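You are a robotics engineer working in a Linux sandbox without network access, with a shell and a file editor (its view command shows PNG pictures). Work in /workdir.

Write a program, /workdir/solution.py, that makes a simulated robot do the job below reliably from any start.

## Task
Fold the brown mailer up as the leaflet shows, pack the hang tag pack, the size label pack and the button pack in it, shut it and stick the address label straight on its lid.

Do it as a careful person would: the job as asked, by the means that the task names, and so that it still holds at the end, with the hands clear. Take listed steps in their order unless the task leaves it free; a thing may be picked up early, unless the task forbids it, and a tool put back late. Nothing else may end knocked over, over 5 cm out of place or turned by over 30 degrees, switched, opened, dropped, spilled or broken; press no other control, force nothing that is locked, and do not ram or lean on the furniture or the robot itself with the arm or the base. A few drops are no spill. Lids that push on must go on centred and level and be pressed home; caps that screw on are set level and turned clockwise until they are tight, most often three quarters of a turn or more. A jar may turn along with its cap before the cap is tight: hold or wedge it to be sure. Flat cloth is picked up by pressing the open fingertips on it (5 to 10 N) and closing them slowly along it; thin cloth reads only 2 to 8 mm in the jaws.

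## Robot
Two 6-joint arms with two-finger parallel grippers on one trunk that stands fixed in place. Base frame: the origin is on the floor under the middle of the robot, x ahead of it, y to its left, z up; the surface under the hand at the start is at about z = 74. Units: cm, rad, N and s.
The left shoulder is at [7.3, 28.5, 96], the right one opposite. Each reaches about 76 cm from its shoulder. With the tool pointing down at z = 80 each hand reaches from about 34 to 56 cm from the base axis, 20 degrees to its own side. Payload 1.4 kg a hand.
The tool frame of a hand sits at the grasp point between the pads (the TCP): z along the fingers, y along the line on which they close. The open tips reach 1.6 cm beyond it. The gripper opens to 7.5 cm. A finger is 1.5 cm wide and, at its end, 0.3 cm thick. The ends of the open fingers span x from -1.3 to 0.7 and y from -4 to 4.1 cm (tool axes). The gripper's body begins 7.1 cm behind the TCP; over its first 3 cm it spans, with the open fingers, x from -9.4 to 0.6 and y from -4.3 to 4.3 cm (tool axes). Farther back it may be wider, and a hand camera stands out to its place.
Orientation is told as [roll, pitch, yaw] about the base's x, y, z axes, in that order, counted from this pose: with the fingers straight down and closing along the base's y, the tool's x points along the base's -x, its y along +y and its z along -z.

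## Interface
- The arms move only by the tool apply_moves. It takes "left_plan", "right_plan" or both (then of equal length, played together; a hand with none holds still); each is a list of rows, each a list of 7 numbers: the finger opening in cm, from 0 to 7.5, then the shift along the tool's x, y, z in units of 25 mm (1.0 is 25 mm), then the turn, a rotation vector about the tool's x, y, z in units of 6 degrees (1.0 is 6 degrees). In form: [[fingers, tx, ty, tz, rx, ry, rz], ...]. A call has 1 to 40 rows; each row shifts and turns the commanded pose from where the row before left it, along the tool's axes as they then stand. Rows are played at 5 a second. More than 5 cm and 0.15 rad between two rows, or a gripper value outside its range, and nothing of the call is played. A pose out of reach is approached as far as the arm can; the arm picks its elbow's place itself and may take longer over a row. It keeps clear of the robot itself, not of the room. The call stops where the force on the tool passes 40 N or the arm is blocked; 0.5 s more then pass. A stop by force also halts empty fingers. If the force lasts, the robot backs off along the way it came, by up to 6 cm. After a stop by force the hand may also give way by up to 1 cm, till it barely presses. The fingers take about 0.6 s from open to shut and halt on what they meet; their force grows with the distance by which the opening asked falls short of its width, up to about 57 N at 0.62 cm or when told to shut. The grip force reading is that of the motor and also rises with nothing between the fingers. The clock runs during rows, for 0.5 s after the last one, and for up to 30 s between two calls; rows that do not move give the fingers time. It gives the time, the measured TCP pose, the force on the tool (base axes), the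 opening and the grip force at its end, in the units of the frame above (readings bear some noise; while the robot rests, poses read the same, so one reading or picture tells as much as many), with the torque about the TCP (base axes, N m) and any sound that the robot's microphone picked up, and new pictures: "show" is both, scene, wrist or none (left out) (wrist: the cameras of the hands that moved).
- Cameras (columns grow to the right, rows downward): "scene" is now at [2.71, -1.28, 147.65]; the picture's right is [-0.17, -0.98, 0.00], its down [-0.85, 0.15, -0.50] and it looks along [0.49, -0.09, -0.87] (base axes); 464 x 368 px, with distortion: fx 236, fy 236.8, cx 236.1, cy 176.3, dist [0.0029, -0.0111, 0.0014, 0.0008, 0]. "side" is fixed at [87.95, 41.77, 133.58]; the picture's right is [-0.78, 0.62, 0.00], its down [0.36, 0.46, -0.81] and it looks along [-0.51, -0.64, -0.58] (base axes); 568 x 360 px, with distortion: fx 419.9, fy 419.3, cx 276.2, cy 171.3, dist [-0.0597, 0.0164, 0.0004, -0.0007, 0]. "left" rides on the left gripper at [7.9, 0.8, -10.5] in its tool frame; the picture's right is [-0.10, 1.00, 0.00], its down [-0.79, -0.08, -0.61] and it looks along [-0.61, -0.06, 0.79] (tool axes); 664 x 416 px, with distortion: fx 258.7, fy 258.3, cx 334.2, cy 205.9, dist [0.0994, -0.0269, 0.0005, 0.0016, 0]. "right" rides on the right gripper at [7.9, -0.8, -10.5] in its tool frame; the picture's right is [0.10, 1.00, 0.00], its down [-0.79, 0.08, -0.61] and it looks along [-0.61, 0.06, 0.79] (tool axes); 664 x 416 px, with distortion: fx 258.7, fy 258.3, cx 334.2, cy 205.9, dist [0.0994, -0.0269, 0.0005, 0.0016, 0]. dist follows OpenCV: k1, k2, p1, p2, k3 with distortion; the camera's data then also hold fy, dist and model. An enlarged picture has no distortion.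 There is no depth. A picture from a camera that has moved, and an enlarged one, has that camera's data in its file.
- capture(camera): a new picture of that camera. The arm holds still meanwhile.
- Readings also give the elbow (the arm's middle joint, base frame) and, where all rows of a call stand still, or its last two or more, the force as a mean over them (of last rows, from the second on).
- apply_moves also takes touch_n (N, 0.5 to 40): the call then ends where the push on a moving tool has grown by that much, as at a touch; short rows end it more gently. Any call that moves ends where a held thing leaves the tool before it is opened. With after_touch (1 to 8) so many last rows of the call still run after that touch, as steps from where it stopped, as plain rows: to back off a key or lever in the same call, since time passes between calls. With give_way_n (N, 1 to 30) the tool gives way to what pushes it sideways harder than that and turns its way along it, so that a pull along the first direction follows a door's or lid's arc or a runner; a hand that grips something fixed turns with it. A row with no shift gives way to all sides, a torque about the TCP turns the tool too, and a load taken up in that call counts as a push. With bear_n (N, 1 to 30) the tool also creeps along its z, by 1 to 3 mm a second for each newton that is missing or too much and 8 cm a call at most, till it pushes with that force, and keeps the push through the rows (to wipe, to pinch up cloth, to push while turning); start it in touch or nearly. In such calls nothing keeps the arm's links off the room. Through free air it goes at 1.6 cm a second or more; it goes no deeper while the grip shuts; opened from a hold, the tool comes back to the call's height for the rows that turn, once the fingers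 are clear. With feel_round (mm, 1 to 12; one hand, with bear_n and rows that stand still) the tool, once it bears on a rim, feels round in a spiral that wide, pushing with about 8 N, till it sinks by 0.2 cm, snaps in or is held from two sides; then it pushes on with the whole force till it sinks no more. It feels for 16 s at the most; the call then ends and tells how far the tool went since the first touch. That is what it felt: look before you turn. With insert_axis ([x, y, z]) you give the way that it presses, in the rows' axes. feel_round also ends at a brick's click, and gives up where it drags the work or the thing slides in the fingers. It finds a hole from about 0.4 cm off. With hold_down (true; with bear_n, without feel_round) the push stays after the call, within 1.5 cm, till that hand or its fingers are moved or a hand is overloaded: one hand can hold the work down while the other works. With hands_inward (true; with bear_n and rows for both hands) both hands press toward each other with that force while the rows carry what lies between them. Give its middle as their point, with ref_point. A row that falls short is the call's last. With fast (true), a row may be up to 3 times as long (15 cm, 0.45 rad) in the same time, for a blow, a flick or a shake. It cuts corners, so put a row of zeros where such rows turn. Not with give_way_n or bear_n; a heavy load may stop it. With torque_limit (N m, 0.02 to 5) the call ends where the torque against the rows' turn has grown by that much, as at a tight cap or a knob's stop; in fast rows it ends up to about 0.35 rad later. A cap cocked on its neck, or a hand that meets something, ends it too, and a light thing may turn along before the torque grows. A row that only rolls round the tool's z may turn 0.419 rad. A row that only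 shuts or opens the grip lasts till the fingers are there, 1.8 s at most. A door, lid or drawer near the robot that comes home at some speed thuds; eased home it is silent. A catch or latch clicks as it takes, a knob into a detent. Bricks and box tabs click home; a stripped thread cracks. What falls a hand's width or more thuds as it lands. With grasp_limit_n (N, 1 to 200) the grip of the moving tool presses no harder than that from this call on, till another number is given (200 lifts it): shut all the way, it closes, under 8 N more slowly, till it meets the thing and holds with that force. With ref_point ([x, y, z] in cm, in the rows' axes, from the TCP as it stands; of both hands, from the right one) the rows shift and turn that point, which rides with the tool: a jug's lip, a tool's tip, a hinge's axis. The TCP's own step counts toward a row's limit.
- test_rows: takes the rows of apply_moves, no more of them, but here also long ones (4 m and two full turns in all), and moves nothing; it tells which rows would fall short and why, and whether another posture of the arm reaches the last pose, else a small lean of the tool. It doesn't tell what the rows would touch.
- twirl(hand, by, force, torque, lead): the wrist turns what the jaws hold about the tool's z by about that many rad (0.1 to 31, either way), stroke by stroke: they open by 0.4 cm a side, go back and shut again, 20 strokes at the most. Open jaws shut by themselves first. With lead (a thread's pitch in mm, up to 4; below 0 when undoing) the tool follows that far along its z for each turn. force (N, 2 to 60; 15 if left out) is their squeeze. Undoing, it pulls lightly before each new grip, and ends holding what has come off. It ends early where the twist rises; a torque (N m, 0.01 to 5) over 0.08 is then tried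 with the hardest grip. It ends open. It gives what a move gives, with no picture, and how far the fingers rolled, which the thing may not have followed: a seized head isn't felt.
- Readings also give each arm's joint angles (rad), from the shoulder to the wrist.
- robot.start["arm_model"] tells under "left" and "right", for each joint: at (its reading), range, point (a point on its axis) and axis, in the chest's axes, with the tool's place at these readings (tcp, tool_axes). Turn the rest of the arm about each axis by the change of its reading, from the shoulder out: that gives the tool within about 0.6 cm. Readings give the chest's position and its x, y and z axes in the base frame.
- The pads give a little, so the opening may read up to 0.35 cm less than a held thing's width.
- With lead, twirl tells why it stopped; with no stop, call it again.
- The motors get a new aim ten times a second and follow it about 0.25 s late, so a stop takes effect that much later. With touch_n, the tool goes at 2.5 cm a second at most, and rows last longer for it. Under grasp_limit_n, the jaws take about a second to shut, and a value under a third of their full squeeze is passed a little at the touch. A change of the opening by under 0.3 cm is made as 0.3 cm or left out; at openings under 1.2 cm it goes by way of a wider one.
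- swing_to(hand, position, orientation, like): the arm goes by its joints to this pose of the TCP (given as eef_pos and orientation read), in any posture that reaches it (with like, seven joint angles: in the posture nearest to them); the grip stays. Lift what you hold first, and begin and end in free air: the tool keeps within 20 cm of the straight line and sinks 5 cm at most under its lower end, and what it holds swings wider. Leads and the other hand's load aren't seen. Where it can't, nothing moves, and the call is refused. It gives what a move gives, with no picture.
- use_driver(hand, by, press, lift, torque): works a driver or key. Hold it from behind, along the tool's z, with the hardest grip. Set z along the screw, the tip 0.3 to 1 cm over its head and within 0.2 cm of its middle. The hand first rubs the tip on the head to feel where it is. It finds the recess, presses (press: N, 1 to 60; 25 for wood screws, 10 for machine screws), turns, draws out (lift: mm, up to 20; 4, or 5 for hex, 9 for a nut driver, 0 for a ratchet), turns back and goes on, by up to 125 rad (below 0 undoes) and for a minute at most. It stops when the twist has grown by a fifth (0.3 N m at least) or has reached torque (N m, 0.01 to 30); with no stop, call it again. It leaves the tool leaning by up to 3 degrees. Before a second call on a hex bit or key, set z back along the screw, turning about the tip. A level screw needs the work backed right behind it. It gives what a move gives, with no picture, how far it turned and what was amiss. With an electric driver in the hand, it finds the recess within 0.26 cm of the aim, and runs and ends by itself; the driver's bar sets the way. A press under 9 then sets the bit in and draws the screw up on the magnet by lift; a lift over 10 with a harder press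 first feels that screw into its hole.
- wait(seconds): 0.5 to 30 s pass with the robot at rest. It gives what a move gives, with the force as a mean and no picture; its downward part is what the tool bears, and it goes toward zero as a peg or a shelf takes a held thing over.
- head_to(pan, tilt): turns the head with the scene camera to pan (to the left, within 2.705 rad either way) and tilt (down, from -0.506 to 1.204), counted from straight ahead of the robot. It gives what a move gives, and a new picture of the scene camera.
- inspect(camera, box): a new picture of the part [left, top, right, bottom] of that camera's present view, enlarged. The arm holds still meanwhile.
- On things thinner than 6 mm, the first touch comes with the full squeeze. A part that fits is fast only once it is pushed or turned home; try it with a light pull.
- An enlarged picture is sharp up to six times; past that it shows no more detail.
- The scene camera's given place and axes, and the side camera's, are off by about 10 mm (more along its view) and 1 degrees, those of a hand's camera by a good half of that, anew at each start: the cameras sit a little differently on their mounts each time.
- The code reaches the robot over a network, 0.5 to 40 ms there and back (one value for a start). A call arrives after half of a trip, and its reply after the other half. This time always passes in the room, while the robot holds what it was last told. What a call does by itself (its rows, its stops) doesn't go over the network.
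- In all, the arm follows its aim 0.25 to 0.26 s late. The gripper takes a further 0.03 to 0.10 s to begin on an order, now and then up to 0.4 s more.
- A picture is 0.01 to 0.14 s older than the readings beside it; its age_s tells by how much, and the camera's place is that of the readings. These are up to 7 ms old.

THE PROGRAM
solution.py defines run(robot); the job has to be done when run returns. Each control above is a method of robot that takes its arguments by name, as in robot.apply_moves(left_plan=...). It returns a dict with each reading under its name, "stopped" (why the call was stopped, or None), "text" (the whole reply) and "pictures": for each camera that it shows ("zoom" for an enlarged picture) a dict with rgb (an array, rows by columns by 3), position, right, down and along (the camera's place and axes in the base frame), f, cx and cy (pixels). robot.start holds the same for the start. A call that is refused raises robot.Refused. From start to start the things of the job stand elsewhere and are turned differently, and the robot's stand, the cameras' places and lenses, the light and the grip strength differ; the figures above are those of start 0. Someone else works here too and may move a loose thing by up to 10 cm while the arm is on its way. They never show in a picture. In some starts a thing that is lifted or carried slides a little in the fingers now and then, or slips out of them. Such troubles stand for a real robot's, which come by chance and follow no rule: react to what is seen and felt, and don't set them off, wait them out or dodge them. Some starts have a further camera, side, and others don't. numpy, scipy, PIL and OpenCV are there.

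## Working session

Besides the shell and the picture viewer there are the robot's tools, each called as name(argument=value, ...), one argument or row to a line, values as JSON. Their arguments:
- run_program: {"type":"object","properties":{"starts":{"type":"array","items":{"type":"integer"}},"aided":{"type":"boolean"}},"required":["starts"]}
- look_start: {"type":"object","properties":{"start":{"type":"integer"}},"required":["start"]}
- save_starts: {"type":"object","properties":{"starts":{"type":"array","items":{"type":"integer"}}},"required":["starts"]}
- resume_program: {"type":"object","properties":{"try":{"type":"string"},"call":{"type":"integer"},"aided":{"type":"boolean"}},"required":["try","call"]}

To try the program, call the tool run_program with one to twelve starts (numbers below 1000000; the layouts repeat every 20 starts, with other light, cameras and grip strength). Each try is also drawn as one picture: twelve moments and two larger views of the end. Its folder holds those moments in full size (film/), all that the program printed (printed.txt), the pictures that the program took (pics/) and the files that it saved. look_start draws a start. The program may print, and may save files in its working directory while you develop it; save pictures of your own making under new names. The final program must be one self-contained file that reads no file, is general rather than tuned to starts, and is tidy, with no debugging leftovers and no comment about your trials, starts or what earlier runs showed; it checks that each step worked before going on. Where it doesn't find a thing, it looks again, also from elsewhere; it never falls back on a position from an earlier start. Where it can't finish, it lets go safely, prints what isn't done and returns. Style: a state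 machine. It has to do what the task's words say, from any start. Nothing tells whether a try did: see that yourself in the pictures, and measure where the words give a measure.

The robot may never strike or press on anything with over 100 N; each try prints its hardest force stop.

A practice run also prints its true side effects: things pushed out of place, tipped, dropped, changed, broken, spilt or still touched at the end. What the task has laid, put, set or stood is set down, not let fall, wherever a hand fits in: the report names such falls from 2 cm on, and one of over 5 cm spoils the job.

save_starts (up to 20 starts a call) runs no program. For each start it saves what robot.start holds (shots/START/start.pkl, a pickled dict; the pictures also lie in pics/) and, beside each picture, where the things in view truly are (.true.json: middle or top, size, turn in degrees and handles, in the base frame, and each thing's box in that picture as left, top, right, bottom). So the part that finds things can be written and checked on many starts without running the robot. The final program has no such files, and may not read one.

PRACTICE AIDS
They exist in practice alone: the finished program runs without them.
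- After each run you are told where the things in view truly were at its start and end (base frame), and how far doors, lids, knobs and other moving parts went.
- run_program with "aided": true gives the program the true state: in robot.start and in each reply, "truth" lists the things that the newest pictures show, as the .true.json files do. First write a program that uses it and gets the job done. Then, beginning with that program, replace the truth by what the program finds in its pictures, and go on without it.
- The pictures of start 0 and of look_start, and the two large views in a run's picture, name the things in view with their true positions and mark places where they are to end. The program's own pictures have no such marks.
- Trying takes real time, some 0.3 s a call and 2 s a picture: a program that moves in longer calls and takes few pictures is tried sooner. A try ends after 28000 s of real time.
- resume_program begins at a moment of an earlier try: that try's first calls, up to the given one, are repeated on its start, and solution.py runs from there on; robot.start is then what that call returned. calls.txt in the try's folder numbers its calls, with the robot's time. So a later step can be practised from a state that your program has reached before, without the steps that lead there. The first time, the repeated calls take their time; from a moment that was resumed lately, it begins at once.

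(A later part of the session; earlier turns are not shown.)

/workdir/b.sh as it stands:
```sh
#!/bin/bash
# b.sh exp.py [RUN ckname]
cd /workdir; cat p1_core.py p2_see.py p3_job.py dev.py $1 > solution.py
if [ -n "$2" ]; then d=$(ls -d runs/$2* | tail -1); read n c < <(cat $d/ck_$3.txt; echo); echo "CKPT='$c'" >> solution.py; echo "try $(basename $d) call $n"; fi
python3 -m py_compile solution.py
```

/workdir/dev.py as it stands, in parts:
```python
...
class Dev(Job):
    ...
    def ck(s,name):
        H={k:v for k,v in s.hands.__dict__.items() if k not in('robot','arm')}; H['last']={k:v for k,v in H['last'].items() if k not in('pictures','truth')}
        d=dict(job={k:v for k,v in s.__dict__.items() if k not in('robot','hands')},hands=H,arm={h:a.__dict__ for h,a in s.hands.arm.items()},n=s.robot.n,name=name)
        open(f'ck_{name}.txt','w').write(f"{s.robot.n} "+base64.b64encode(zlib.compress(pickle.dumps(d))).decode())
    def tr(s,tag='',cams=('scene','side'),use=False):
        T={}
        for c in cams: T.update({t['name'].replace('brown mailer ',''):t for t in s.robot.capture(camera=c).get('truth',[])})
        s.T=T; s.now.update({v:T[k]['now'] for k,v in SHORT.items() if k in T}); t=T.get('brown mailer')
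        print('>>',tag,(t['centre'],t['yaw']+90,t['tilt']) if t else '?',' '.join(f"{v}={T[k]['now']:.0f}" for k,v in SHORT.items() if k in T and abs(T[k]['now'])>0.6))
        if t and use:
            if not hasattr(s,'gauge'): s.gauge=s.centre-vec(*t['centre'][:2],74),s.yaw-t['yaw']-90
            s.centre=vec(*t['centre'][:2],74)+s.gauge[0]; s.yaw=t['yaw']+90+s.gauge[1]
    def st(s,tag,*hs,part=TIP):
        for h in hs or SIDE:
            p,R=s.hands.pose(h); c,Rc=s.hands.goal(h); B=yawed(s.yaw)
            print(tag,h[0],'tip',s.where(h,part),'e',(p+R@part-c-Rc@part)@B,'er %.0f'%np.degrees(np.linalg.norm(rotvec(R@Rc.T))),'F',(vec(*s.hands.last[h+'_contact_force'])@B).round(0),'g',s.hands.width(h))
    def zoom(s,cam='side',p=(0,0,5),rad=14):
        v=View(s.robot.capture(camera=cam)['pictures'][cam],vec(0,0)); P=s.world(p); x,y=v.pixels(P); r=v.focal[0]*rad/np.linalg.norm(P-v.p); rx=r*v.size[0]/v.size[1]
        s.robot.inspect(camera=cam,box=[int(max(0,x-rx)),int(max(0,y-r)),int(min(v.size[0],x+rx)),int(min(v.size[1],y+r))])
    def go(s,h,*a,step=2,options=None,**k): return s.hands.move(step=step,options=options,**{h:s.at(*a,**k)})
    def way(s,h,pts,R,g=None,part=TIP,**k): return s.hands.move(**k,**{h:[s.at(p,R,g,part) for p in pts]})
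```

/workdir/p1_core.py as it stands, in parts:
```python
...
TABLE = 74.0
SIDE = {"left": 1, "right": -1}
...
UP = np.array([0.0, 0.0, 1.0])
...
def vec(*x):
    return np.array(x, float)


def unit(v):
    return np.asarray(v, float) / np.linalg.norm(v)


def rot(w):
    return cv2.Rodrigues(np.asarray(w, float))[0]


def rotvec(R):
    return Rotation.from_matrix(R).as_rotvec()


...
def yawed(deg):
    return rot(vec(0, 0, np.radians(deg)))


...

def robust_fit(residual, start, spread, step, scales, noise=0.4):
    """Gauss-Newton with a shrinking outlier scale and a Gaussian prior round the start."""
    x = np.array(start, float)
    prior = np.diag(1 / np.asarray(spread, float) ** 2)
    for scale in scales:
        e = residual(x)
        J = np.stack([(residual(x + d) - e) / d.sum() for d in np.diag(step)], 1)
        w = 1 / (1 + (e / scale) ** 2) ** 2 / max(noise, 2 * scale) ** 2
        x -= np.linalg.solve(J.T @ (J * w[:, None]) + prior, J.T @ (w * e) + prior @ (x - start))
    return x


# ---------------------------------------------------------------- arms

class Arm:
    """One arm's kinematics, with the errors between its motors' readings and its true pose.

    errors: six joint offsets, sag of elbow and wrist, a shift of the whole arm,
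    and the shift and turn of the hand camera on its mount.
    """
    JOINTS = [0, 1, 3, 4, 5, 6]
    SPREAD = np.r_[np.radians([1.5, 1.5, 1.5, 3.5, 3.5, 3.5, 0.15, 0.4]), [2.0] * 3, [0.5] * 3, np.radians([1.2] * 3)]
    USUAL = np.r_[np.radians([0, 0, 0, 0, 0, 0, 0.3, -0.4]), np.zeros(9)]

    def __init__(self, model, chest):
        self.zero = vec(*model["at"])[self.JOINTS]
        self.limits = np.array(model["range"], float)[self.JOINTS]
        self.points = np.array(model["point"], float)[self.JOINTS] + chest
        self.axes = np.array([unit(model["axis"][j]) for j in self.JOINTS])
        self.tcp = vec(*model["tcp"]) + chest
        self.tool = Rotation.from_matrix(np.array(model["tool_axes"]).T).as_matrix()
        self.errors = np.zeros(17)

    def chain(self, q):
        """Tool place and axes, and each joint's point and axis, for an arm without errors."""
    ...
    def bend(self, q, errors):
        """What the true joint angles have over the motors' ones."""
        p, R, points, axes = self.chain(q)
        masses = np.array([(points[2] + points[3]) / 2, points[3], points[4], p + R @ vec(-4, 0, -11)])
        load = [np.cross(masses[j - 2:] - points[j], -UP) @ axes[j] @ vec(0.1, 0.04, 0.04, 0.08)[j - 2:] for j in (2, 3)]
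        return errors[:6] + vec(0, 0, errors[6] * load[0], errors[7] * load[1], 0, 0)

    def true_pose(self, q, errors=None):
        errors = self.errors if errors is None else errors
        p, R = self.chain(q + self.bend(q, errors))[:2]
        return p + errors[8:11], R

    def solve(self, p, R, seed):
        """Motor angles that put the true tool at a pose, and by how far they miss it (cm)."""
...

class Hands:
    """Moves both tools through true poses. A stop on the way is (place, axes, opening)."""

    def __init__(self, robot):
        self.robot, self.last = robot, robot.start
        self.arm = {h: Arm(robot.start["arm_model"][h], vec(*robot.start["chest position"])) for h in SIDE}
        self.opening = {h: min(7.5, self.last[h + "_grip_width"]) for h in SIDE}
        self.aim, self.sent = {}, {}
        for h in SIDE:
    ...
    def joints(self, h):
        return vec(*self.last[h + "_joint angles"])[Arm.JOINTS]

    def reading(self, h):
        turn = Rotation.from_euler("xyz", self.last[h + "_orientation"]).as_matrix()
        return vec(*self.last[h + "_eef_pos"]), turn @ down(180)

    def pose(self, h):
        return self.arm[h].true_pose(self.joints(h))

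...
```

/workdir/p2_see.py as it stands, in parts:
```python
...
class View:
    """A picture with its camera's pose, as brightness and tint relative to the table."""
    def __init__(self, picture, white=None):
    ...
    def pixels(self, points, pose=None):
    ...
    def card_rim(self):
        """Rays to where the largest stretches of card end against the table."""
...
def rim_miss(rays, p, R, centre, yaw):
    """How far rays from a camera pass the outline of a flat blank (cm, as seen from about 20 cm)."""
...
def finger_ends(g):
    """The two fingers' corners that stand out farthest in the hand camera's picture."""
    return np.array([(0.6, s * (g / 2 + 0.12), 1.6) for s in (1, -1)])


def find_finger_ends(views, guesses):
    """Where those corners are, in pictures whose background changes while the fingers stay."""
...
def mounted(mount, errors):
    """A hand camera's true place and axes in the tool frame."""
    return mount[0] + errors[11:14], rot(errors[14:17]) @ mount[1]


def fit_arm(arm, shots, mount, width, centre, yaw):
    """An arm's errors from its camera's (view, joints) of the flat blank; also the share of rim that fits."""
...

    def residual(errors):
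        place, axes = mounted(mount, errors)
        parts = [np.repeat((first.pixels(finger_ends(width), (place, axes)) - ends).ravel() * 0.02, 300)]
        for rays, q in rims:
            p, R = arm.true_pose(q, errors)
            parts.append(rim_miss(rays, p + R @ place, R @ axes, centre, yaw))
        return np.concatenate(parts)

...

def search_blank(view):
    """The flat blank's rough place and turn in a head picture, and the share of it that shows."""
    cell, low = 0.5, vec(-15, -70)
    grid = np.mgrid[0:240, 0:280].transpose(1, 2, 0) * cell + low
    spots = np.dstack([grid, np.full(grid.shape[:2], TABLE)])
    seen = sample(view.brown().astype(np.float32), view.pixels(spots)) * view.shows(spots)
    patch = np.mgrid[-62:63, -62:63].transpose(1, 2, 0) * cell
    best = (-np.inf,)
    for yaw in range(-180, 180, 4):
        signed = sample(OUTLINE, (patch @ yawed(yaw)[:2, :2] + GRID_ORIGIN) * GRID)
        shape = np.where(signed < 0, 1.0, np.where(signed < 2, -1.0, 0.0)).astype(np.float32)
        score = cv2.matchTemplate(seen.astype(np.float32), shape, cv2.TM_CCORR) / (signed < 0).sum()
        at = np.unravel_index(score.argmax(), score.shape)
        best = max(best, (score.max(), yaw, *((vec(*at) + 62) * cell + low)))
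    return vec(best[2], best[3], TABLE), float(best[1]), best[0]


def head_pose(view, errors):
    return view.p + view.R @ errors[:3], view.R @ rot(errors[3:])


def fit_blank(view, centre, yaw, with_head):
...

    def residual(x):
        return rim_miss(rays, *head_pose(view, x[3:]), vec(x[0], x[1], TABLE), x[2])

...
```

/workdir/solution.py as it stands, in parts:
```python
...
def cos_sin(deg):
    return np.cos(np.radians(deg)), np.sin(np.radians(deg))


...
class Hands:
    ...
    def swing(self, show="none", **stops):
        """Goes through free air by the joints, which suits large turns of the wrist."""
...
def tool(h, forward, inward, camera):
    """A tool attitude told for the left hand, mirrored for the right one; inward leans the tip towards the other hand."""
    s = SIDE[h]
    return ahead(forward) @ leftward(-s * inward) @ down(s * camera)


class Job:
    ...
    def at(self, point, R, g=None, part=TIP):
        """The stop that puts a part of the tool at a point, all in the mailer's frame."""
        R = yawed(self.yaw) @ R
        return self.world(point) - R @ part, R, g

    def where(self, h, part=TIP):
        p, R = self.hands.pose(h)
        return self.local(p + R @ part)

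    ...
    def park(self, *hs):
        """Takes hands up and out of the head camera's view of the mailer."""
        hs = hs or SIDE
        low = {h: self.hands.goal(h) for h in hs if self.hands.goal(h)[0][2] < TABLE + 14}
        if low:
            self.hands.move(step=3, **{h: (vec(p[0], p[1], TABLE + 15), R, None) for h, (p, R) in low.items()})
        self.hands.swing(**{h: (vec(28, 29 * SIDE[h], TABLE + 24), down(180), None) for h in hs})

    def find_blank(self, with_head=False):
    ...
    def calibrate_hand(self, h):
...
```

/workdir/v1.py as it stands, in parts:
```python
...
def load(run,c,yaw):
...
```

run_program(
  starts=[9],
  aided=true,
)

```text
start 9: the program ran to its end; ended at 349 s after 289 calls; force stops 0; side effects: none; picture: runs/021_start9/film.png
truly, at the start (base frame, cm): brown mailer middle [39.2, 0.7, 74.1], turned -84.0 degrees; hang tag pack middle [48.7, -31.8, 74.8], turned 155.0 degrees; brown mailer inside top [39.6, 0.7, 74.3], turned -84.0 degrees; size label pack middle [55.3, -17.5, 74.8], turned -117.0 degrees; button pack middle [30.2, -20.9, 74.8], turned -93.0 degrees; address label middle [50.1, 25.4, 81.5], turned -56.0 degrees; brown mailer left front ear middle [29.4, 10.7, 74.1], turned to -0.0 degrees (shut 90.0, open 0.0); brown mailer left outer wall middle [37.9, 12.6, 74.1], turned to -0.0 degrees (shut 90.0, open 0.0); brown mailer left wall top middle [37.5, 16.1, 74.1], turned to 0.0 degrees (shut 90.0, open 0.0); brown mailer right inner wall middle [41.2, -18.1, 74.1], turned to 0.0 degrees (shut 90.0, open 0.0); brown mailer front wall middle [30.4, -0.2, 74.1], turned to 0.0 degrees (shut 90.0, open 0.0); brown mailer left inner wall middle [37.1, 19.5, 74.1], turned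 to 0.0 degrees (shut 90.0, open 0.0); brown mailer right front ear middle [31.7, -11.2, 74.1], turned to -0.0 degrees (shut 90.0, open 0.0); brown mailer right wall top middle [40.8, -14.7, 74.1], turned to 0.0 degrees (shut 90.0, open 0.0); brown mailer right outer wall middle [40.4, -11.2, 74.1], turned to -0.0 degrees (shut 90.0, open 0.0); brown mailer left back ear middle [46.6, 12.5, 74.1], turned to 0.0 degrees (shut 90.0, open 0.0)
truly, at the end (base frame, cm): brown mailer middle [39.2, 0.7, 74.1], turned -84.0 degrees; hang tag pack middle [48.7, -31.8, 74.8], turned 155.0 degrees; brown mailer inside top [39.6, 0.7, 74.3], turned -84.0 degrees; size label pack middle [55.3, -17.5, 74.8], turned -117.0 degrees; button pack middle [30.2, -20.9, 74.8], turned -93.0 degrees; address label middle [50.1, 25.4, 81.5], turned -56.0 degrees; brown mailer left inner wall middle [37.1, 19.5, 74.1], turned to 0.0 degrees (shut 90.0, open 0.0); brown mailer left wall top middle [37.5, 16.1, 74.1], turned to 0.0 degrees (shut 90.0, open 0.0); brown mailer right inner wall middle [41.2, -18.1, 74.1], turned to 0.0 degrees (shut 90.0, open 0.0); brown mailer right front ear middle [31.7, -11.2, 74.1], turned to -0.0 degrees (shut 90.0, open 0.0); brown mailer left front ear middle [29.4, 10.7, 74.1], turned to -0.0 degrees (shut 90.0, open 0.0); brown mailer right wall top middle [40.8, -14.7, 74.1], turned to 0.0 degrees (shut 90.0, open 0.0); brown mailer left outer wall middle [37.9, 12.6, 74.1], turned to -0.0 degrees (shut 90.0, open 0.0); brown mailer right outer wall middle [40.4, -11.2, 74.1], turned to -0.0 degrees (shut 90.0, open 0.0); yellow t-shirt middle [36.0, 52.3, 76.6], its own corners (two of the hem, then the upper outer ends) [[41.6, 56.8, 76.0], [41.3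, 53.6, 74.5], [35.7, 55.1, 74.5], [41.4, 41.9, 74.5]], the middle of its top edge [32.6, 50.7, 74.8], 23% lying open; label feeder middle [53.6, 27.8, 77.7], turned -56.0 degrees
truly, parts that move: brown mailer left front ear turns from 90 (shut) to 0 (open) degrees: -0 at the start, -0 to -0 on the way, -0 at the end; brown mailer left outer wall turns from 90 (shut) to 0 (open) degrees: -0 at the start, -0 to -0 on the way, -0 at the end; brown mailer left wall top turns from 90 (shut) to 0 (open) degrees: 0 at the start, 0 to 0 on the way, 0 at the end; brown mailer right inner wall turns from 90 (shut) to 0 (open) degrees: 0 at the start, 0 to 0 on the way, 0 at the end; brown mailer front wall turns from 90 (shut) to 0 (open) degrees: 0 at the start, 0 to 0 on the way, 0 at the end; brown mailer left inner wall turns from 90 (shut) to 0 (open) degrees: 0 at the start, 0 to 0 on the way, 0 at the end; brown mailer right front ear turns from 90 (shut) to 0 (open) degrees: -0 at the start, -0 to -0 on the way, -0 at the end; brown mailer right wall top turns from 90 (shut) to 0 (open) degrees: 0 at the start, 0 to 0 on the way, 0 at the end
>>  ([39.2, 0.7, 74.1], 6.0, 0)
```

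```bash
cd /workdir && cat > t.py <<'E'
exec(open('p1_core.py').read()+open('p2_see.py').read())
import pickle
np.set_printoptions(precision=2,suppress=True,linewidth=200)
out,c,yaw,am=pickle.load(open('runs/021_start9/cal.pkl','rb')); Z={}
for h in SIDE:
    D=[d for d in out if d[0]==h]; arm=Arm(am[h],vec(0,0,96)); w=np.median([View(d[1]).white for d in D],0); S=[(View(d[1],w),d[2]) for d in D]
    m=np.array([np.r_[d[3][1].T@(v.p-d[3][0]),rotvec(d[3][1].T@v.R)] for d,(v,q) in zip(D,S)]); print(m.std(0)); m=np.median(m,0); mount=m[:3],rot(m[3:])
    E,f=fit_arm(arm,S,mount,D[0][4],c,yaw); print(h,'%.2f'%f,np.degrees(E[:8]),E[8:14],np.degrees(E[14:])); pl,ax=mounted(mount,E); Z[h]=[]
    for v,q in S:
        rays=v.card_rim(); p,R=arm.true_pose(q,E)
        f=lambda x:rim_miss(rays,p+x[:3]+rot(x[3:])@R@pl,rot(x[3:])@R@ax,c,yaw); st=np.r_[[.03]*3,[.002]*3]
        x=robust_fit(f,np.zeros(6),np.r_[[1]*3,[.03]*3],st,[.4,.3,.2,.15,.1,.1,.1],.15); e=f(x); J=np.stack([(f(x+d)-e)/d.sum() for d in np.diag(st)],1)[abs(e)<.15]
        Z[h].append((q,p+x[:3],rot(x[3:])@R,J.T@J/(.05**2*8),x,np.median(abs(e))))
    X=np.array([z[4] for z in Z[h]]); print('per-view sd',X[:,:3].std(0),np.degrees(X[:,3:]).std(0),'formal',np.median([np.sqrt(np.diag(np.linalg.inv(z[3]+np.eye(6)*1e-3))) for z in Z[h]],0)*[1,1,1,57,57,57],'med',np.median([z[5] for z in Z[h]]))
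    Z[h+'E']=E; Z[h+'mount']=mount
pickle.dump(Z,open('Z.pkl','wb'))
E
python3 t.py
```

```text
[0.05 0.03 0.03 0.   0.   0.  ]
left 0.83 [ 0.56 -0.12 -1.54  5.21  1.34  3.07  0.57 -0.19] [ 2.83 -0.09 -0.38 -0.88  0.96  0.39] [0.06 0.22 3.24]
per-view sd [0.2  0.13 0.16] [0.29 0.36 0.34] formal [0.03 0.03 0.02 0.1  0.08 0.07] med 0.034762848598188414
[0.03 0.02 0.02 0.   0.   0.  ]
right 0.80 [ 0.45  0.34 -0.22 -5.25 -0.68 -1.65  0.38 -0.21] [-0.63 -0.53  0.69 -0.39  0.31  0.11] [ 0.26 -0.2   2.19]
per-view sd [0.15 0.18 0.17] [0.39 0.29 0.38] formal [0.03 0.04 0.03 0.11 0.08 0.09] med 0.03626862722997745
```

```bash
cd /workdir && cat > t.py <<'E'
exec(open('p1_core.py').read()+open('p2_see.py').read())
import pickle
np.set_printoptions(precision=2,suppress=True,linewidth=200)
out,c,yaw,am=pickle.load(open('runs/021_start9/cal.pkl','rb')); Z=pickle.load(open('Z.pkl','rb'))
for h in SIDE:
    D=[d for d in out if d[0]==h]; arm=Arm(am[h],vec(0,0,96)); E=Z[h+'E']; F={}; Y=[]; qp=None
    for d,(q,p,R,H,x,med) in zip(D,Z[h]):
        pp,RR,P,X=arm.chain(q+arm.bend(q,E)); Wm=np.linalg.cholesky(np.linalg.inv(np.linalg.inv(H+np.eye(6)*1e-2)*2+np.diag(np.r_[[.03]*3,[.0006]*3]**2))).T
        col=lambda pt,ax:np.r_[np.cross(ax,pp-pt),ax]; f={}
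        ms=[(P[1]+P[2])/2,(P[2]+P[3])/2,P[3],P[4],pp+RR@vec(-3,0,-11)]; w=[1.5,1.,.4,.4,.8]
        tq=[sum(wi*np.cross(m-P[i],-UP)@X[i] for m,wi,k in zip(ms,w,range(1,6)) if k>=i)/10 for i in range(6)]
        for j in range(6):
            cj=col(P[j],X[j])*np.pi/180; f[f'*off{j}']=cj
            for n,val in(('q',q[j]),('qq',q[j]**2),('tq',tq[j]),('sg',np.tanh(tq[j]/.03)),('dir',np.sign(q[j]-qp[j]) if qp is not None else 0),('lag',np.degrees(d[5][j]-q[j]))): f[f'{n}{j}']=cj*val
        for k in range(3):
            e=np.eye(3)[k]; f[f'*sh{k}']=np.r_[e,0,0,0]; f[f'*mt{k}']=np.r_[RR@e,0,0,0]; f[f'*mr{k}']=np.r_[0,0,0,RR@e]*np.pi/180; f[f'tilt{k}']=col(P[0],e)*np.pi/180
        for j in(1,2,3,4): f[f'len{j}']=np.r_[unit(P[j+1]-P[j]),0,0,0]; f[f'side{j}']=np.r_[X[j],0,0,0]
        for j in range(5): f[f'tw{j}']=col(P[j+1],np.cross(X[j],X[j+1]) if abs(X[j]@X[j+1])<.5 else unit(P[j+1]-P[j]))*np.pi/180
        dd=np.r_[d[3][0]-arm.chain(q)[0],rotvec(d[3][1]@arm.chain(q)[1].T)]; f['readdiff']=dd
        for k,v in f.items(): F.setdefault(k,[]).append(Wm@v)
        Y.append(Wm@x); qp=q
    Y=np.concatenate(Y); F={k:np.concatenate(v) for k,v in F.items()}; S=[k for k in F if k[0]=='*']+['tq2','tq3']
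    def fit(S):
        Am=np.array([F[k] for k in S]).T; w=np.ones(len(Y))
        for _ in range(4): x=np.linalg.solve(Am.T@(Am*w[:,None])+np.eye(len(S))*.01,Am.T@(w*Y)); e=Y-Am@x; w=1/(1+(e/2)**2)
        return np.sqrt(np.mean(4*np.log1p((e/2)**2))),x
    print(h,'%.2f'%fit(S)[0])
    for it in range(7):
        r=sorted((fit(S+[k])[0],k) for k in F if k not in S); S.append(r[0][1]); print('  ',[(k,round(float(v),2)) for v,k in r[:3]],fit(S)[1][-it-3:])
E
python3 t.py
```

```text
left 1.53
   [('dir0', 1.47), ('readdiff', 1.47), ('tilt0', 1.48)] [-0.35  0.49 -0.09]
   [('readdiff', 1.4), ('tilt0', 1.41), ('qq4', 1.43)] [-0.39  0.47 -0.09  0.85]
   [('qq4', 1.35), ('q4', 1.36), ('sg3', 1.36)] [-0.36  0.57 -0.08  0.89 -0.11]
   [('q3', 1.31), ('tilt1', 1.31), ('sg3', 1.32)] [-0.68  1.98 -0.08  0.88 -0.11  1.19]
   [('tilt1', 1.27), ('tilt0', 1.28), ('tw1', 1.28)] [-0.69  1.96 -0.08  0.79 -0.14  1.15 -0.36]
   [('sg3', 1.24), ('tw1', 1.24), ('dir1', 1.25)] [-0.64  1.49 -0.08  0.82 -0.13  0.89 -0.35  0.09]
   [('qq1', 1.21), ('dir1', 1.21), ('tw1', 1.21)] [-0.58  1.12 -0.08  0.88 -0.13  0.52 -0.35  0.1   0.23]
right 1.79
   [('tilt1', 1.51), ('tilt0', 1.6), ('dir0', 1.72)] [-0.25  0.23 -1.24]
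   [('q4', 1.4), ('qq4', 1.41), ('tq4', 1.41)] [-0.23  0.48 -1.4  -0.63]
   [('dir0', 1.34), ('readdiff', 1.35), ('sg3', 1.36)] [-0.24  0.54 -1.33 -0.55 -0.08]
   [('readdiff', 1.27), ('sg3', 1.29), ('q3', 1.3)] [-0.25  0.53 -1.36 -0.5  -0.08  0.74]
   [('sg3', 1.23), ('q1', 1.24), ('tq1', 1.24)] [-0.26  0.44 -1.35 -0.49 -0.08  0.72  0.18]
   [('q1', 1.19), ('tq1', 1.2), ('qq1', 1.2)] [-0.3   0.54 -1.33 -0.56 -0.07  0.74  0.17  0.33]
   [('tilt0', 1.17), ('tw1', 1.18), ('sg5', 1.18)] [-0.29  0.5  -1.07 -0.41 -0.08  0.74  0.17  0.37 -0.29]
```

```bash
cd /workdir && python3 - <<'E'
s=open('p1_core.py').read()
a=s.index('    errors: six joint offsets'); b=s.index('    def __init__(self, model, chest)')
s=s[:a]+'''    errors: six joint offsets, sag of elbow and wrist, scale of two wrist joints, a shift and a tilt
    of the whole arm, and the shift and turn of the hand camera on its mount.
    """
    JOINTS = [0, 1, 3, 4, 5, 6]
    SPREAD = np.r_[np.radians([1.5, 1.0, 1.0, 3.5, 3.5, 3.5, 0.12, 0.25, 0.5, 0.4]), [3.0] * 3, np.radians([1.0] * 2),
                   [0.5] * 3, np.radians([1.2] * 3)]
    USUAL = np.r_[np.radians([0, 0, 0, 0, 0, 0, 0.45, -0.25]), np.zeros(13)]

'''+s[b:]
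s=s.replace('self.errors = np.zeros(17)','self.errors = np.zeros(len(self.SPREAD))')
s=s.replace('''        return errors[:6] + vec(0, 0, errors[6] * load[0], errors[7] * load[1], 0, 0)
''','''        wrist = errors[7] * load[1] + errors[8] * (q[3] - 0.6)
        return errors[:6] + vec(0, 0, errors[6] * load[0], wrist, errors[9] * (q[4] - 1.57), 0)
''')
a=s.index('    def true_pose'); b=s.index('class Hands')
s=s[:a]+'''    def true_chain(self, q, errors):
        p, R, points, axes = self.chain(q + self.bend(q, errors) if errors.any() else q)
        tilt = rot(np.r_[errors[13:15], 0])
        shift = errors[10:13] + self.points[0] - tilt @ self.points[0]
        return tilt @ p + shift, tilt @ R, points @ tilt.T + shift, axes @ tilt.T

    def true_pose(self, q, errors=None):
        return self.true_chain(q, self.errors if errors is None else errors)[:2]

    def solve(self, p, R, seed, errors=None):
        """Motor angles that put the true tool at a pose, and by how far they miss it (cm)."""
        best = None
        for q in (seed, vec(*seed[:3], 0.5, 1.57, 1.2), vec(*seed[:3], 0.5, 1.57, -1.2)):
            for _ in range(40):
                here, turned, points, axes = self.true_chain(q, self.errors if errors is None else errors)
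                miss = np.r_[p - here, 20 * rotvec(R @ turned.T)]
                if np.linalg.norm(miss) < 0.005:
                    return q, 0.0
                J = np.r_[np.cross(axes, here - points).T, 20 * axes.T]
                dq = np.linalg.solve(J.T @ J + np.eye(6), J.T @ miss)
                q = np.clip(q + dq / max(1, np.abs(dq).max() / 0.4), *self.limits.T)
            if best is None or np.linalg.norm(miss) < best[1] - 0.1:
                best = q, np.linalg.norm(miss)
        return best


'''+s[b:]
s=s.replace('''        return vec(*self.last[h + "_joint angles"])[Arm.JOINTS]
''','''        """The motors' angles, taken from the pose reading, which has less noise than theirs."""
        arm, read = self.arm[h], vec(*self.last[h + "_joint angles"])[Arm.JOINTS]
        q, miss = arm.solve(*self.reading(h), read, 0 * arm.errors)
        return q if miss < 0.05 else read
''')
open('p1_core.py','w').write(s)
s=open('p2_see.py').read()
s=s.replace('errors[11:14], rot(errors[14:17])','errors[15:18], rot(errors[18:21])')
open('p2_see.py','w').write(s)
E
cat > t.py <<'E'
exec(open('p1_core.py').read()+open('p2_see.py').read())
import pickle
np.set_printoptions(precision=2,suppress=True,linewidth=200)
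out,c,yaw,am=pickle.load(open('runs/021_start9/cal.pkl','rb'))
for h in SIDE:
    D=[d for d in out if d[0]==h]; arm=Arm(am[h],vec(0,0,96)); w=np.median([View(d[1]).white for d in D],0); S=[(View(d[1],w),arm.solve(*d[3],d[2])[0]) for d in D]
    m=np.array([np.r_[d[3][1].T@(v.p-d[3][0]),rotvec(d[3][1].T@v.R)] for d,(v,q) in zip(D,S)]); m=np.median(m,0); mount=m[:3],rot(m[3:])
    ends=find_finger_ends([v for v,_ in S],S[0][0].pixels(finger_ends(7.5),mount))
    def tips(E):
        pl,ax=mounted(mount,E); return ((finger_ends(7.5).mean(0)-pl)@ax)
    CP=None
    for sub in(S,S[::6],S[1::6],S[2::6],S[3::6]):
        E,f=fit_arm(arm,sub,mount,D[0][4],c,yaw); pl,ax=mounted(mount,E)
        if CP is None:
            CP=[]
            for v,q in S:
                rays=v.card_rim(); p,R=arm.true_pose(q,E); g=lambda x:rim_miss(rays,p+x[:3]+rot(x[3:])@R@pl,rot(x[3:])@R@ax,c,yaw)
                x=robust_fit(g,np.zeros(6),np.r_[[1]*3,[.03]*3],np.r_[[.03]*3,[.002]*3],[.4,.3,.2,.15,.1,.1,.1],.15); CP.append((p+x[:3]+rot(x[3:])@R@pl,rot(x[3:])@R@ax))
        d=np.array([cp+cR@tips(E)-(lambda p,R:p+R@finger_ends(7.5).mean(0))(*arm.true_pose(q,E)) for (cp,cR),(_,q) in zip(CP,S)])
        print(h[0],'%.2f'%f,np.degrees(E[:10]).round(1),E[10:13].round(1),np.degrees(E[13:15]).round(1),E[15:18],np.degrees(E[18:]).round(1),'\n     tipcam',tips(E),'px',(S[0][0].pixels(finger_ends(7.5),(pl,ax))-ends).ravel().round(1),'err',np.median(d,0),1.48*np.median(abs(d),0))
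E
python3 t.py
```

```text
l 0.87 [ 0.5 -0.2 -1.4  5.4  1.2  3.   0.5 -0.4 -0.5 -0.5] [ 2.8 -0.2 -0. ] [ 0.3 -0. ] [-0.82  0.95  0.68] [0.  0.1 3.2] 
     tipcam [-0.66 -1.63 13.06] px [-6.7 -2.5 -2.6  3.9] err [ 0.03 -0.01  0.05] [0.11 0.12 0.14]
l 0.86 [ 0.4 -1.2 -0.3  4.4  1.   0.8  0.5  0.   0.3 -0.4] [ 3.  -0.5  0.2] [0.8 0.4] [-0.74  0.48  0.62] [-0.1  0.   1.1] 
     tipcam [-0.46 -1.68 13.11] px [-2.9 -0.8  0.6  0.7] err [0.09 0.07 0.06] [0.18 0.18 0.18]
l 0.89 [ 0.4  0.9 -1.3  4.9  2.   0.7  0.4 -0.2 -0.7 -0.3] [ 2.5 -0.3  0.5] [-0.3  0.4] [-0.73  0.56  0.67] [0.3 0.1 1.2] 
     tipcam [-0.45 -1.62 13.08] px [-2.3  0.4  1.   1.6] err [0.03 0.05 0.12] [0.14 0.13 0.25]
l 0.87 [ 0.4 -1.1 -0.1  4.1  1.3  0.7  0.5 -0.1 -0.2 -0.3] [ 3.  -0.4  0.5] [0.7 0.6] [-0.78  0.55  0.68] [0.1 0.2 1. ] 
     tipcam [-0.49 -1.64 13.05] px [-3.1 -0.  -0.3  1.2] err [-0.04 -0.    0.05] [0.2  0.18 0.16]
l 0.85 [ 0.6 -0.7 -0.7  4.7  1.2  0.8  0.5  0.1 -0.1 -0.5] [ 3.  -0.1  0.3] [0.5 0.5] [-0.76  0.48  0.76] [ 0.1 -0.1  0.9] 
     tipcam [-0.45 -1.64 12.98] px [-1.9  0.   0.1  0.9] err [-0.04 -0.08  0.06] [0.14 0.17 0.12]
r 0.89 [ 0.3  2.1 -1.  -5.1 -1.  -1.7  0.4 -0.3 -0.6 -1. ] [-1.  -0.4  1.1] [ 0.3 -1.5] [-0.5   0.25  0.55] [ 0.2 -0.2  2.3] 
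     tipcam [ 0.2  -1.67 13.31] px [-4.  -1.  -3.8  3.9] err [0.03 0.   0.08] [0.14 0.14 0.18]
r 0.93 [ 0.2  0.6 -0.3 -5.3 -0.9 -0.2  0.5  0.1  0.3 -0.7] [-0.8 -0.2  0.7] [ 0.1 -0.9] [-0.45 -0.11  0.28] [ 0.3 -0.2  0.7] 
     tipcam [ 0.37 -1.78 13.58] px [-2.7 -0.8  0.9  0.4] err [0.06 0.01 0.  ] [0.15 0.14 0.17]
r 0.90 [ 0.3  2.4 -1.2 -5.3 -0.3  0.2  0.4 -0.2 -0.6 -0.5] [-1.1 -0.3  1.3] [ 0.4 -0.9] [-0.44 -0.24  0.36] [-0.1 -0.3  0.4] 
     tipcam [ 0.39 -1.75 13.52] px [-2.3 -0.2  0.8  0.8] err [ 0.02 -0.06  0.09] [0.15 0.15 0.24]
r 0.91 [ 0.2  1.7 -0.6 -5.6 -1.  -0.1  0.5 -0.  -0.3 -0.8] [-1.  -0.2  1.2] [-0.1 -1.3] [-0.47 -0.15  0.41] [ 0.1 -0.3  0.6] 
     tipcam [ 0.37 -1.74 13.46] px [-2.  -0.3  0.3  1.1] err [ 0.01 -0.04  0.11] [0.13 0.13 0.2 ]
r 0.88 [ 0.4  1.4 -0.6 -5.2 -0.7  0.7  0.5 -0.2 -0.3 -0.8] [-0.8 -0.5  1.1] [ 0.2 -1.1] [-0.48 -0.22  0.48] [ 0.  -0.4 -0.1] 
     tipcam [ 0.35 -1.73 13.4 ] px [-2.5  0.6 -0.6  0.2] err [0.03 0.09 0.05] [0.17 0.2  0.15]
```

```bash
cd /workdir && python3 - <<'E'
s=open('p1_core.py').read()
a=s.index('def robust_fit'); b=s.index('# ---------------------------------------------------------------- arms')
s=s[:a]+'''def slopes(f, x, step):
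    """A function's value and its derivatives, by central differences."""
    return f(x), np.stack([(f(x + d) - f(x - d)) / (2 * d.sum()) for d in np.diag(step)], 1)


def robust_fit(linearised, start, spread, scales, noise=0.4):
    """Gauss-Newton with a shrinking outlier scale and a Gaussian prior round the start."""
    x = np.array(start, float)
    prior = np.diag(1 / np.asarray(spread, float) ** 2)
    for scale in scales:
        e, J = linearised(x)
        w = 1 / (1 + (e / scale) ** 2) ** 2 / max(noise, 2 * scale) ** 2
        x -= np.linalg.solve(J.T @ (J * w[:, None]) + prior, J.T @ (w * e) + prior @ (x - start))
    return x


def through_pose(residual, pose_of, x):
    """Linearises a residual that depends on x only by way of a camera pose."""
    p, R = pose_of(x)
    e, by_pose = slopes(lambda d: residual(p + d[:3], rot(d[3:]) @ R), np.zeros(6), [0.06] * 3 + [0.002] * 3)
    moved = [pose_of(x + d) for d in np.eye(len(x)) * 1e-4]
    return e, by_pose @ np.array([np.r_[p1 - p, (R1 @ R.T)[[2, 0, 1], [1, 2, 0]]] for p1, R1 in moved]).T / 1e-4


'''+s[b:]
open('p1_core.py','w').write(s)
s=open('p2_see.py').read()
a=s.index('    def residual(errors):\n        place'); b=s.index('def search_blank')
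s=s[:a]+'''    def camera(q, errors):
        (p, R), (place, axes) = arm.true_pose(q, errors), mounted(mount, errors)
        return p + R @ place, R @ axes

    def linearised(errors):
        parts = [slopes(lambda x: 0.02 * (first.pixels(finger_ends(width), mounted(mount, x)) - ends).ravel(), errors, [1e-4] * 21)] * 600
        for rays, q in rims:
            parts.append(through_pose(lambda p, R: rim_miss(rays, p, R, centre, yaw), lambda x: camera(q, x), errors))
        return np.concatenate([e for e, _ in parts]), np.vstack([J for _, J in parts])

    errors = robust_fit(linearised, Arm.USUAL, Arm.SPREAD, [3, 3, 2, 2, 1, 1, 0.5, 0.5, 0.3, 0.3, 0.2, 0.2, 0.15, 0.15], 0.6)
    return errors, np.mean([np.mean(abs(rim_miss(rays, *camera(q, errors), centre, yaw)) < 0.2) for rays, q in rims])


'''+s[b:]
a=s.index('    def residual(x):\n        return rim_miss(rays, *head_pose')
s=s[:a]+'''    def camera(x):
        (p, R), B = head_pose(view, x[3:]), yawed(x[2])
        return (p - vec(x[0], x[1], TABLE)) @ B, B.T @ R

    def residual(p, R):
        return rim_miss(rays, p, R, np.zeros(3), 0.0)

    spread = np.r_[5, 5, 10, np.r_[[1.0] * 3, np.radians([1.0] * 3)] * (1 if with_head else 1e-3)]
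    x = robust_fit(lambda x: through_pose(residual, camera, x), np.r_[centre[:2], yaw, np.zeros(6)], spread,
                   [2, 1, 1, 0.5, 0.3, 0.2, 0.15, 0.1, 0.1], 0.2)
    return vec(x[0], x[1], TABLE), x[2], x[3:], np.mean(abs(residual(*camera(x))) < 0.2)

'''
open('p2_see.py','w').write(s)
s=open('t.py').read()
s=s.replace("robust_fit(g,np.zeros(6),np.r_[[1]*3,[.03]*3],np.r_[[.03]*3,[.002]*3],","robust_fit(lambda x:slopes(g,x,[.05]*3+[.002]*3),np.zeros(6),np.r_[[1]*3,[.03]*3],")
open('t.py','w').write(s)
E
time python3 t.py
```

```text
l 0.93 [ 0.2  0.8 -1.3  6.3  1.2 -0.3  0.2  0.3 -0.1 -0.4] [ 2.4 -0.1 -0.6] [-0.1 -0.5] [-0.79  0.31  0.6 ] [-0.   0.1  0.1] 
     tipcam [-0.39 -1.72 13.08] px [-1.4 -0.4  1.4 -1.3] err [0.02 0.01 0.02] [0.07 0.08 0.07]
l 0.93 [ 0.1  0.2 -1.7  6.3  1.1 -0.3  0.4 -0.  -0.  -0.4] [ 2.4 -0.3 -0.5] [ 0.1 -0.4] [-0.76  0.3   0.67] [-0.1  0.1  0.1] 
     tipcam [-0.39 -1.68 13.04] px [-1.1  0.2  1.3 -0.4] err [0.08 0.05 0.03] [0.14 0.1  0.08]
l 0.97 [ 0.1  0.5 -1.   6.1  1.3 -0.2  0.2 -0.2 -0.4 -0.3] [ 2.4 -0.3 -0.4] [-0.  -0.3] [-0.78  0.35  0.66] [0.1 0.2 0.3] 
     tipcam [-0.39 -1.67 13.04] px [-1.   0.2  1.4 -0.3] err [0.04 0.06 0.04] [0.1  0.12 0.07]
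l 0.91 [ 0.2  0.1 -1.1  5.6  1.3 -0.3  0.4 -0.1 -0.4 -0.3] [ 2.6 -0.2 -0.1] [ 0.2 -0.1] [-0.79  0.33  0.68] [0.1 0.2 0.1] 
     tipcam [-0.4  -1.67 13.03] px [-1.2  0.5  1.  -0.4] err [-0.04 -0.   -0.02] [0.1  0.1  0.07]
l 0.94 [ 0.2  0.4 -1.9  6.4  1.2 -0.1  0.3 -0.  -0.4 -0.6] [ 2.3 -0.1 -0.4] [ 0.1 -0.1] [-0.79  0.34  0.71] [0.1 0.1 0.2] 
     tipcam [-0.39 -1.67 13.  ] px [-0.8  0.   1.  -0.4] err [0.02 0.01 0.02] [0.08 0.08 0.06]
r 0.97 [-0.1  1.7 -1.  -3.7 -1.1  0.2  0.1  0.3  0.  -0.4] [-1.4 -0.3  0.2] [-0.1 -1.4] [-0.5  -0.26  0.3 ] [ 0.  -0.2  0.3] 
     tipcam [ 0.43 -1.81 13.53] px [-1.5 -1.   1.7 -0.4] err [ 0.02 -0.01  0.04] [0.08 0.09 0.08]
r 0.99 [-0.   0.7 -1.5 -3.7 -0.9  0.1  0.3 -0.1 -0.1 -0.3] [-1.3 -0.2  0.2] [-0.3 -0.9] [-0.48 -0.24  0.29] [ 0.1 -0.2  0.3] 
     tipcam [ 0.42 -1.79 13.55] px [-1.7 -0.6  1.7  0. ] err [ 0.05 -0.02 -0.01] [0.09 0.11 0.1 ]
r 0.99 [-0.2  1.3 -1.2 -3.5 -1.   0.2  0.2 -0.2 -0.4 -0.4] [-1.5 -0.2  0.2] [-0.3 -1.2] [-0.49 -0.26  0.35] [ 0.  -0.2  0.1] 
     tipcam [ 0.42 -1.77 13.5 ] px [-1.7 -0.3  1.3 -0. ] err [ 0.02 -0.07  0.05] [0.07 0.14 0.08]
r 0.95 [ 0.   0.8 -1.8 -4.3 -1.1  0.3  0.4  0.1 -0.2 -0.1] [-1.3 -0.3  0.5] [-0.7 -0.9] [-0.5  -0.25  0.35] [-0.  -0.1  0.3] 
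     tipcam [ 0.42 -1.76 13.5 ] px [-1.5 -0.4  1.3  0.4] err [-0.02 -0.04  0.06] [0.09 0.12 0.11]
r 0.98 [ 0.   1.1 -1.6 -3.6 -1.   0.4  0.3 -0.2 -0.3 -0.5] [-1.4 -0.4  0.3] [-0.4 -0.9] [-0.5  -0.27  0.4 ] [-0.  -0.3  0.1] 
     tipcam [ 0.41 -1.76 13.46] px [-1.6 -0.2  0.9  0. ] err [ 0.06 -0.01  0.06] [0.1  0.11 0.1 ]
real	0m31.974s
user	0m42.385s
sys	0m1.196s
```

```bash
cd /workdir && sed -i 's|g / 2 + 0.12|g / 2 + 0.19|' p2_see.py
cat > x1.py <<'E'
def run(robot):
    b=Dev(robot); H=b.hands
    if not b.name:
        b.park(); b.find_blank(True); b.tr('',use=True)
        for h in SIDE: print(h,'%.2f'%b.calibrate_hand(h))
        b.ck('cal')
    RL=tool('left',0,35,90); h='right'; v=-5; C=vec(.6,0,1.6)
    H.swing(left=b.at((2,3,6),RL,4,C),right=b.at((-13,v,6),tool(h,15,25,90),0))
    b.go('left',(2,3,-1.7),RL,4,C,step=1); b.st('hold','left',part=C); b.tr('',['scene'],True)
    def arc(a,r,n=0):
        c,s=cos_sin(a); return vec(-5.67-r*c-n*s,v,.15+r*s-n*c)
    for lean,lat,g,over in((10,25,3,.5),(10,25,3,.9),(20,25,3,.5),(20,25,3,.9),(17,25,0,.5),(17,25,0,.9),(30,25,0,.7),(10,12,3,.7),(20,12,3,.7),(30,12,3,.7)):
        R=tool(h,lean,lat,90); sg=-np.sign(R[0,1]); part=vec(.6,sg*g/2 if g else -sg*.25,1.6)
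        b.go(h,(-12.6,v,1.5),R,g,part); b.way(h,[(-12.6,v,.5),(-12.6,v,-.4)],R,g,part,step=.3); t0=b.where(h,part)
        b.way(h,[(-12.6,v,t0[2]-.05),(-11.85+over,v,t0[2]-.05)],R,g,part,step=.15); t1=b.where(h,part)
        b.way(h,[arc(a,6.18-over) for a in range(0,16,1)],R,g,part); t2=b.where(h,part)
        b.tr(f'{lean} {lat} {g} {over} {t0[::2]}{t1[::2]}{t2[::2]}',['scene'],True)
        b.go(h,(-12.6,v,1.8),R,g,part)
E
./b.sh x1.py
```

```text
(no output)
```

run_program(
  starts=[9],
  aided=true,
)

```text
start 9: the program ran to its end; ended at 188 s after 111 calls; force stops 0; side effects: parcel is still touched; picture: runs/022_start9/film.png
truly, at the start (base frame, cm): brown mailer middle [39.2, 0.7, 74.1], turned -84.0 degrees; hang tag pack middle [48.7, -31.8, 74.8], turned 155.0 degrees; brown mailer inside top [39.6, 0.7, 74.3], turned -84.0 degrees; size label pack middle [55.3, -17.5, 74.8], turned -117.0 degrees; button pack middle [30.2, -20.9, 74.8], turned -93.0 degrees; address label middle [50.1, 25.4, 81.5], turned -56.0 degrees; brown mailer left front ear middle [29.4, 10.7, 74.1], turned to -0.0 degrees (shut 90.0, open 0.0); brown mailer left outer wall middle [37.9, 12.6, 74.1], turned to -0.0 degrees (shut 90.0, open 0.0); brown mailer left wall top middle [37.5, 16.1, 74.1], turned to 0.0 degrees (shut 90.0, open 0.0); brown mailer right inner wall middle [41.2, -18.1, 74.1], turned to 0.0 degrees (shut 90.0, open 0.0); brown mailer front wall middle [30.4, -0.2, 74.1], turned to 0.0 degrees (shut 90.0, open 0.0); brown mailer left inner wall middle [37.1, 19.5, 74.1], turned to 0.0 degrees (shut 90.0, open 0.0); brown mailer right front ear middle [31.7, -11.2, 74.1], turned to -0.0 degrees (shut 90.0, open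 0.0); brown mailer right wall top middle [40.8, -14.7, 74.1], turned to 0.0 degrees (shut 90.0, open 0.0); brown mailer right outer wall middle [40.4, -11.2, 74.1], turned to -0.0 degrees (shut 90.0, open 0.0); brown mailer left back ear middle [46.6, 12.5, 74.1], turned to 0.0 degrees (shut 90.0, open 0.0)
truly, at the end (base frame, cm): brown mailer middle [39.7, 0.1, 74.1], turned -83.0 degrees; hang tag pack middle [48.7, -31.8, 74.8], turned 155.0 degrees; brown mailer inside top [40.1, 0.2, 74.3], turned -83.0 degrees; size label pack middle [55.3, -17.5, 74.8], turned -117.0 degrees; button pack middle [30.2, -20.9, 74.8], turned -93.0 degrees; address label middle [50.1, 25.4, 81.5], turned -56.0 degrees; brown mailer front wall middle [31.0, -0.9, 74.2], turned to 0.0 degrees (shut 90.0, open 0.0); brown mailer back wall middle [48.5, 1.1, 74.1], turned to 0.0 degrees (shut 90.0, open 0.0); brown mailer right front ear middle [32.4, -11.8, 74.2], turned to 0.0 degrees (shut 90.0, open 0.0); brown mailer left outer wall middle [38.3, 12.0, 74.2], turned to 0.0 degrees (shut 90.0, open 0.0); brown mailer left back ear middle [47.0, 12.0, 74.2], turned to 0.0 degrees (shut 90.0, open 0.0); brown mailer left wall top middle [37.9, 15.5, 74.2], turned to -0.0 degrees (shut 90.0, open 0.0); brown mailer left front ear middle [29.8, 10.0, 74.2], turned to 0.0 degrees (shut 90.0, open 0.0); brown mailer right outer wall middle [41.1, -11.8, 74.1], turned to 0.0 degrees (shut 90.0, open 0.0); brown mailer left inner wall middle [37.5, 18.9, 74.2], turned to -0.0 degrees (shut 90.0, open 0.0); brown mailer lid middle [57.0, 2.1, 74.2], turned to 0.0 degrees (shut 90.0, open 0.0)
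truly, parts that move: brown mailer left front ear turns from 90 (shut) to 0 (open) degrees: -0 at the start, -0 to -0 on the way, 0 at the end; brown mailer left outer wall turns from 90 (shut) to 0 (open) degrees: -0 at the start, -0 to 0.1 on the way, 0 at the end; brown mailer left wall top turns from 90 (shut) to 0 (open) degrees: 0 at the start, 0 to 0 on the way, -0 at the end; brown mailer right inner wall turns from 90 (shut) to 0 (open) degrees: 0 at the start, 0 to 0 on the way, 0 at the end; brown mailer front wall turns from 90 (shut) to 0 (open) degrees: 0 at the start, 0 to 0.3 on the way, 0 at the end; brown mailer left inner wall turns from 90 (shut) to 0 (open) degrees: 0 at the start, 0 to 0 on the way, -0 at the end; brown mailer right front ear turns from 90 (shut) to 0 (open) degrees: -0 at the start, -0 to -0 on the way, 0 at the end; brown mailer right wall top turns from 90 (shut) to 0 (open) degrees: 0 at the start, 0 to 0 on the way, -0 at the end
>>  ([39.2, 0.7, 74.1], 6.0, 0) 
left 0.99
right 0.98
hold l tip [2.31 2.44 0.22] e [ 0.31 -0.56  1.92] er 1 F [-2.  4. 12.] g 4.0
>>  ([39.4, 0.4, 74.1], 6.0, 0) 
>> 10 25 3 0.5 [-12.36   0.29][-11.69   0.28][-11.37   1.3 ] ([39.5, 0.3, 74.1], 6.0, 0) 
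>> 10 25 3 0.9 [-12.45   0.29][-11.57   0.31][-11.01   1.3 ] ([39.6, 0.3, 74.1], 7.0, 0) 
>> 20 25 3 0.5 [-12.42   0.41][-11.62   0.41][-11.23   1.44] ([39.6, 0.2, 74.1], 7.0, 0) 
>> 20 25 3 0.9 [-12.48   0.42][-11.77   0.42][-10.9    1.37] ([39.6, 0.2, 74.1], 7.0, 0) 
>> 17 25 0 0.5 [-12.41   0.45][-11.64   0.45][-11.29   1.41] ([39.6, 0.2, 74.1], 7.0, 0) 
>> 17 25 0 0.9 [-12.48   0.44][-11.5    0.44][-10.96   1.48] ([39.6, 0.2, 74.1], 7.0, 0) 
>> 30 25 0 0.7 [-12.45   0.64][-12.6   0.6][-11.17   1.43] ([39.6, 0.2, 74.1], 7.0, 0) 
>> 10 12 3 0.7 [-12.43   0.24][-11.66   0.32][-11.27   1.38] ([39.7, 0.1, 74.1], 7.0, 0) 
>> 20 12 3 0.7 [-12.53   0.34][-11.66   0.37][-11.17   1.48] ([39.7, 0.1, 74.1], 7.0, 0) 
>> 30 12 3 0.7 [-12.53   0.44][-11.55   0.45][-11.23   1.43] ([39.7, 0.1, 74.1], 7.0, 0)
```

```bash
cd /workdir && sed -i 's/in((10,25,3,.5).*):$/in((5,0,5,.7),(10,0,3,.5),(10,0,3,.9),(20,0,3,.5),(20,0,3,.9),(17,0,0,.5),(17,0,0,.9),(25,0,0,.7),(12,5,3,.7),(12,-5,3,.7),(30,0,3,.7)):/; s/v=-5; C/v=-6.5; C/; s/part=vec(.6,sg/part=vec(.6*np.sign(lat),sg/' x1.py && ./b.sh x1.py 022 cal
```

```text
try 022_start9 call 48
```

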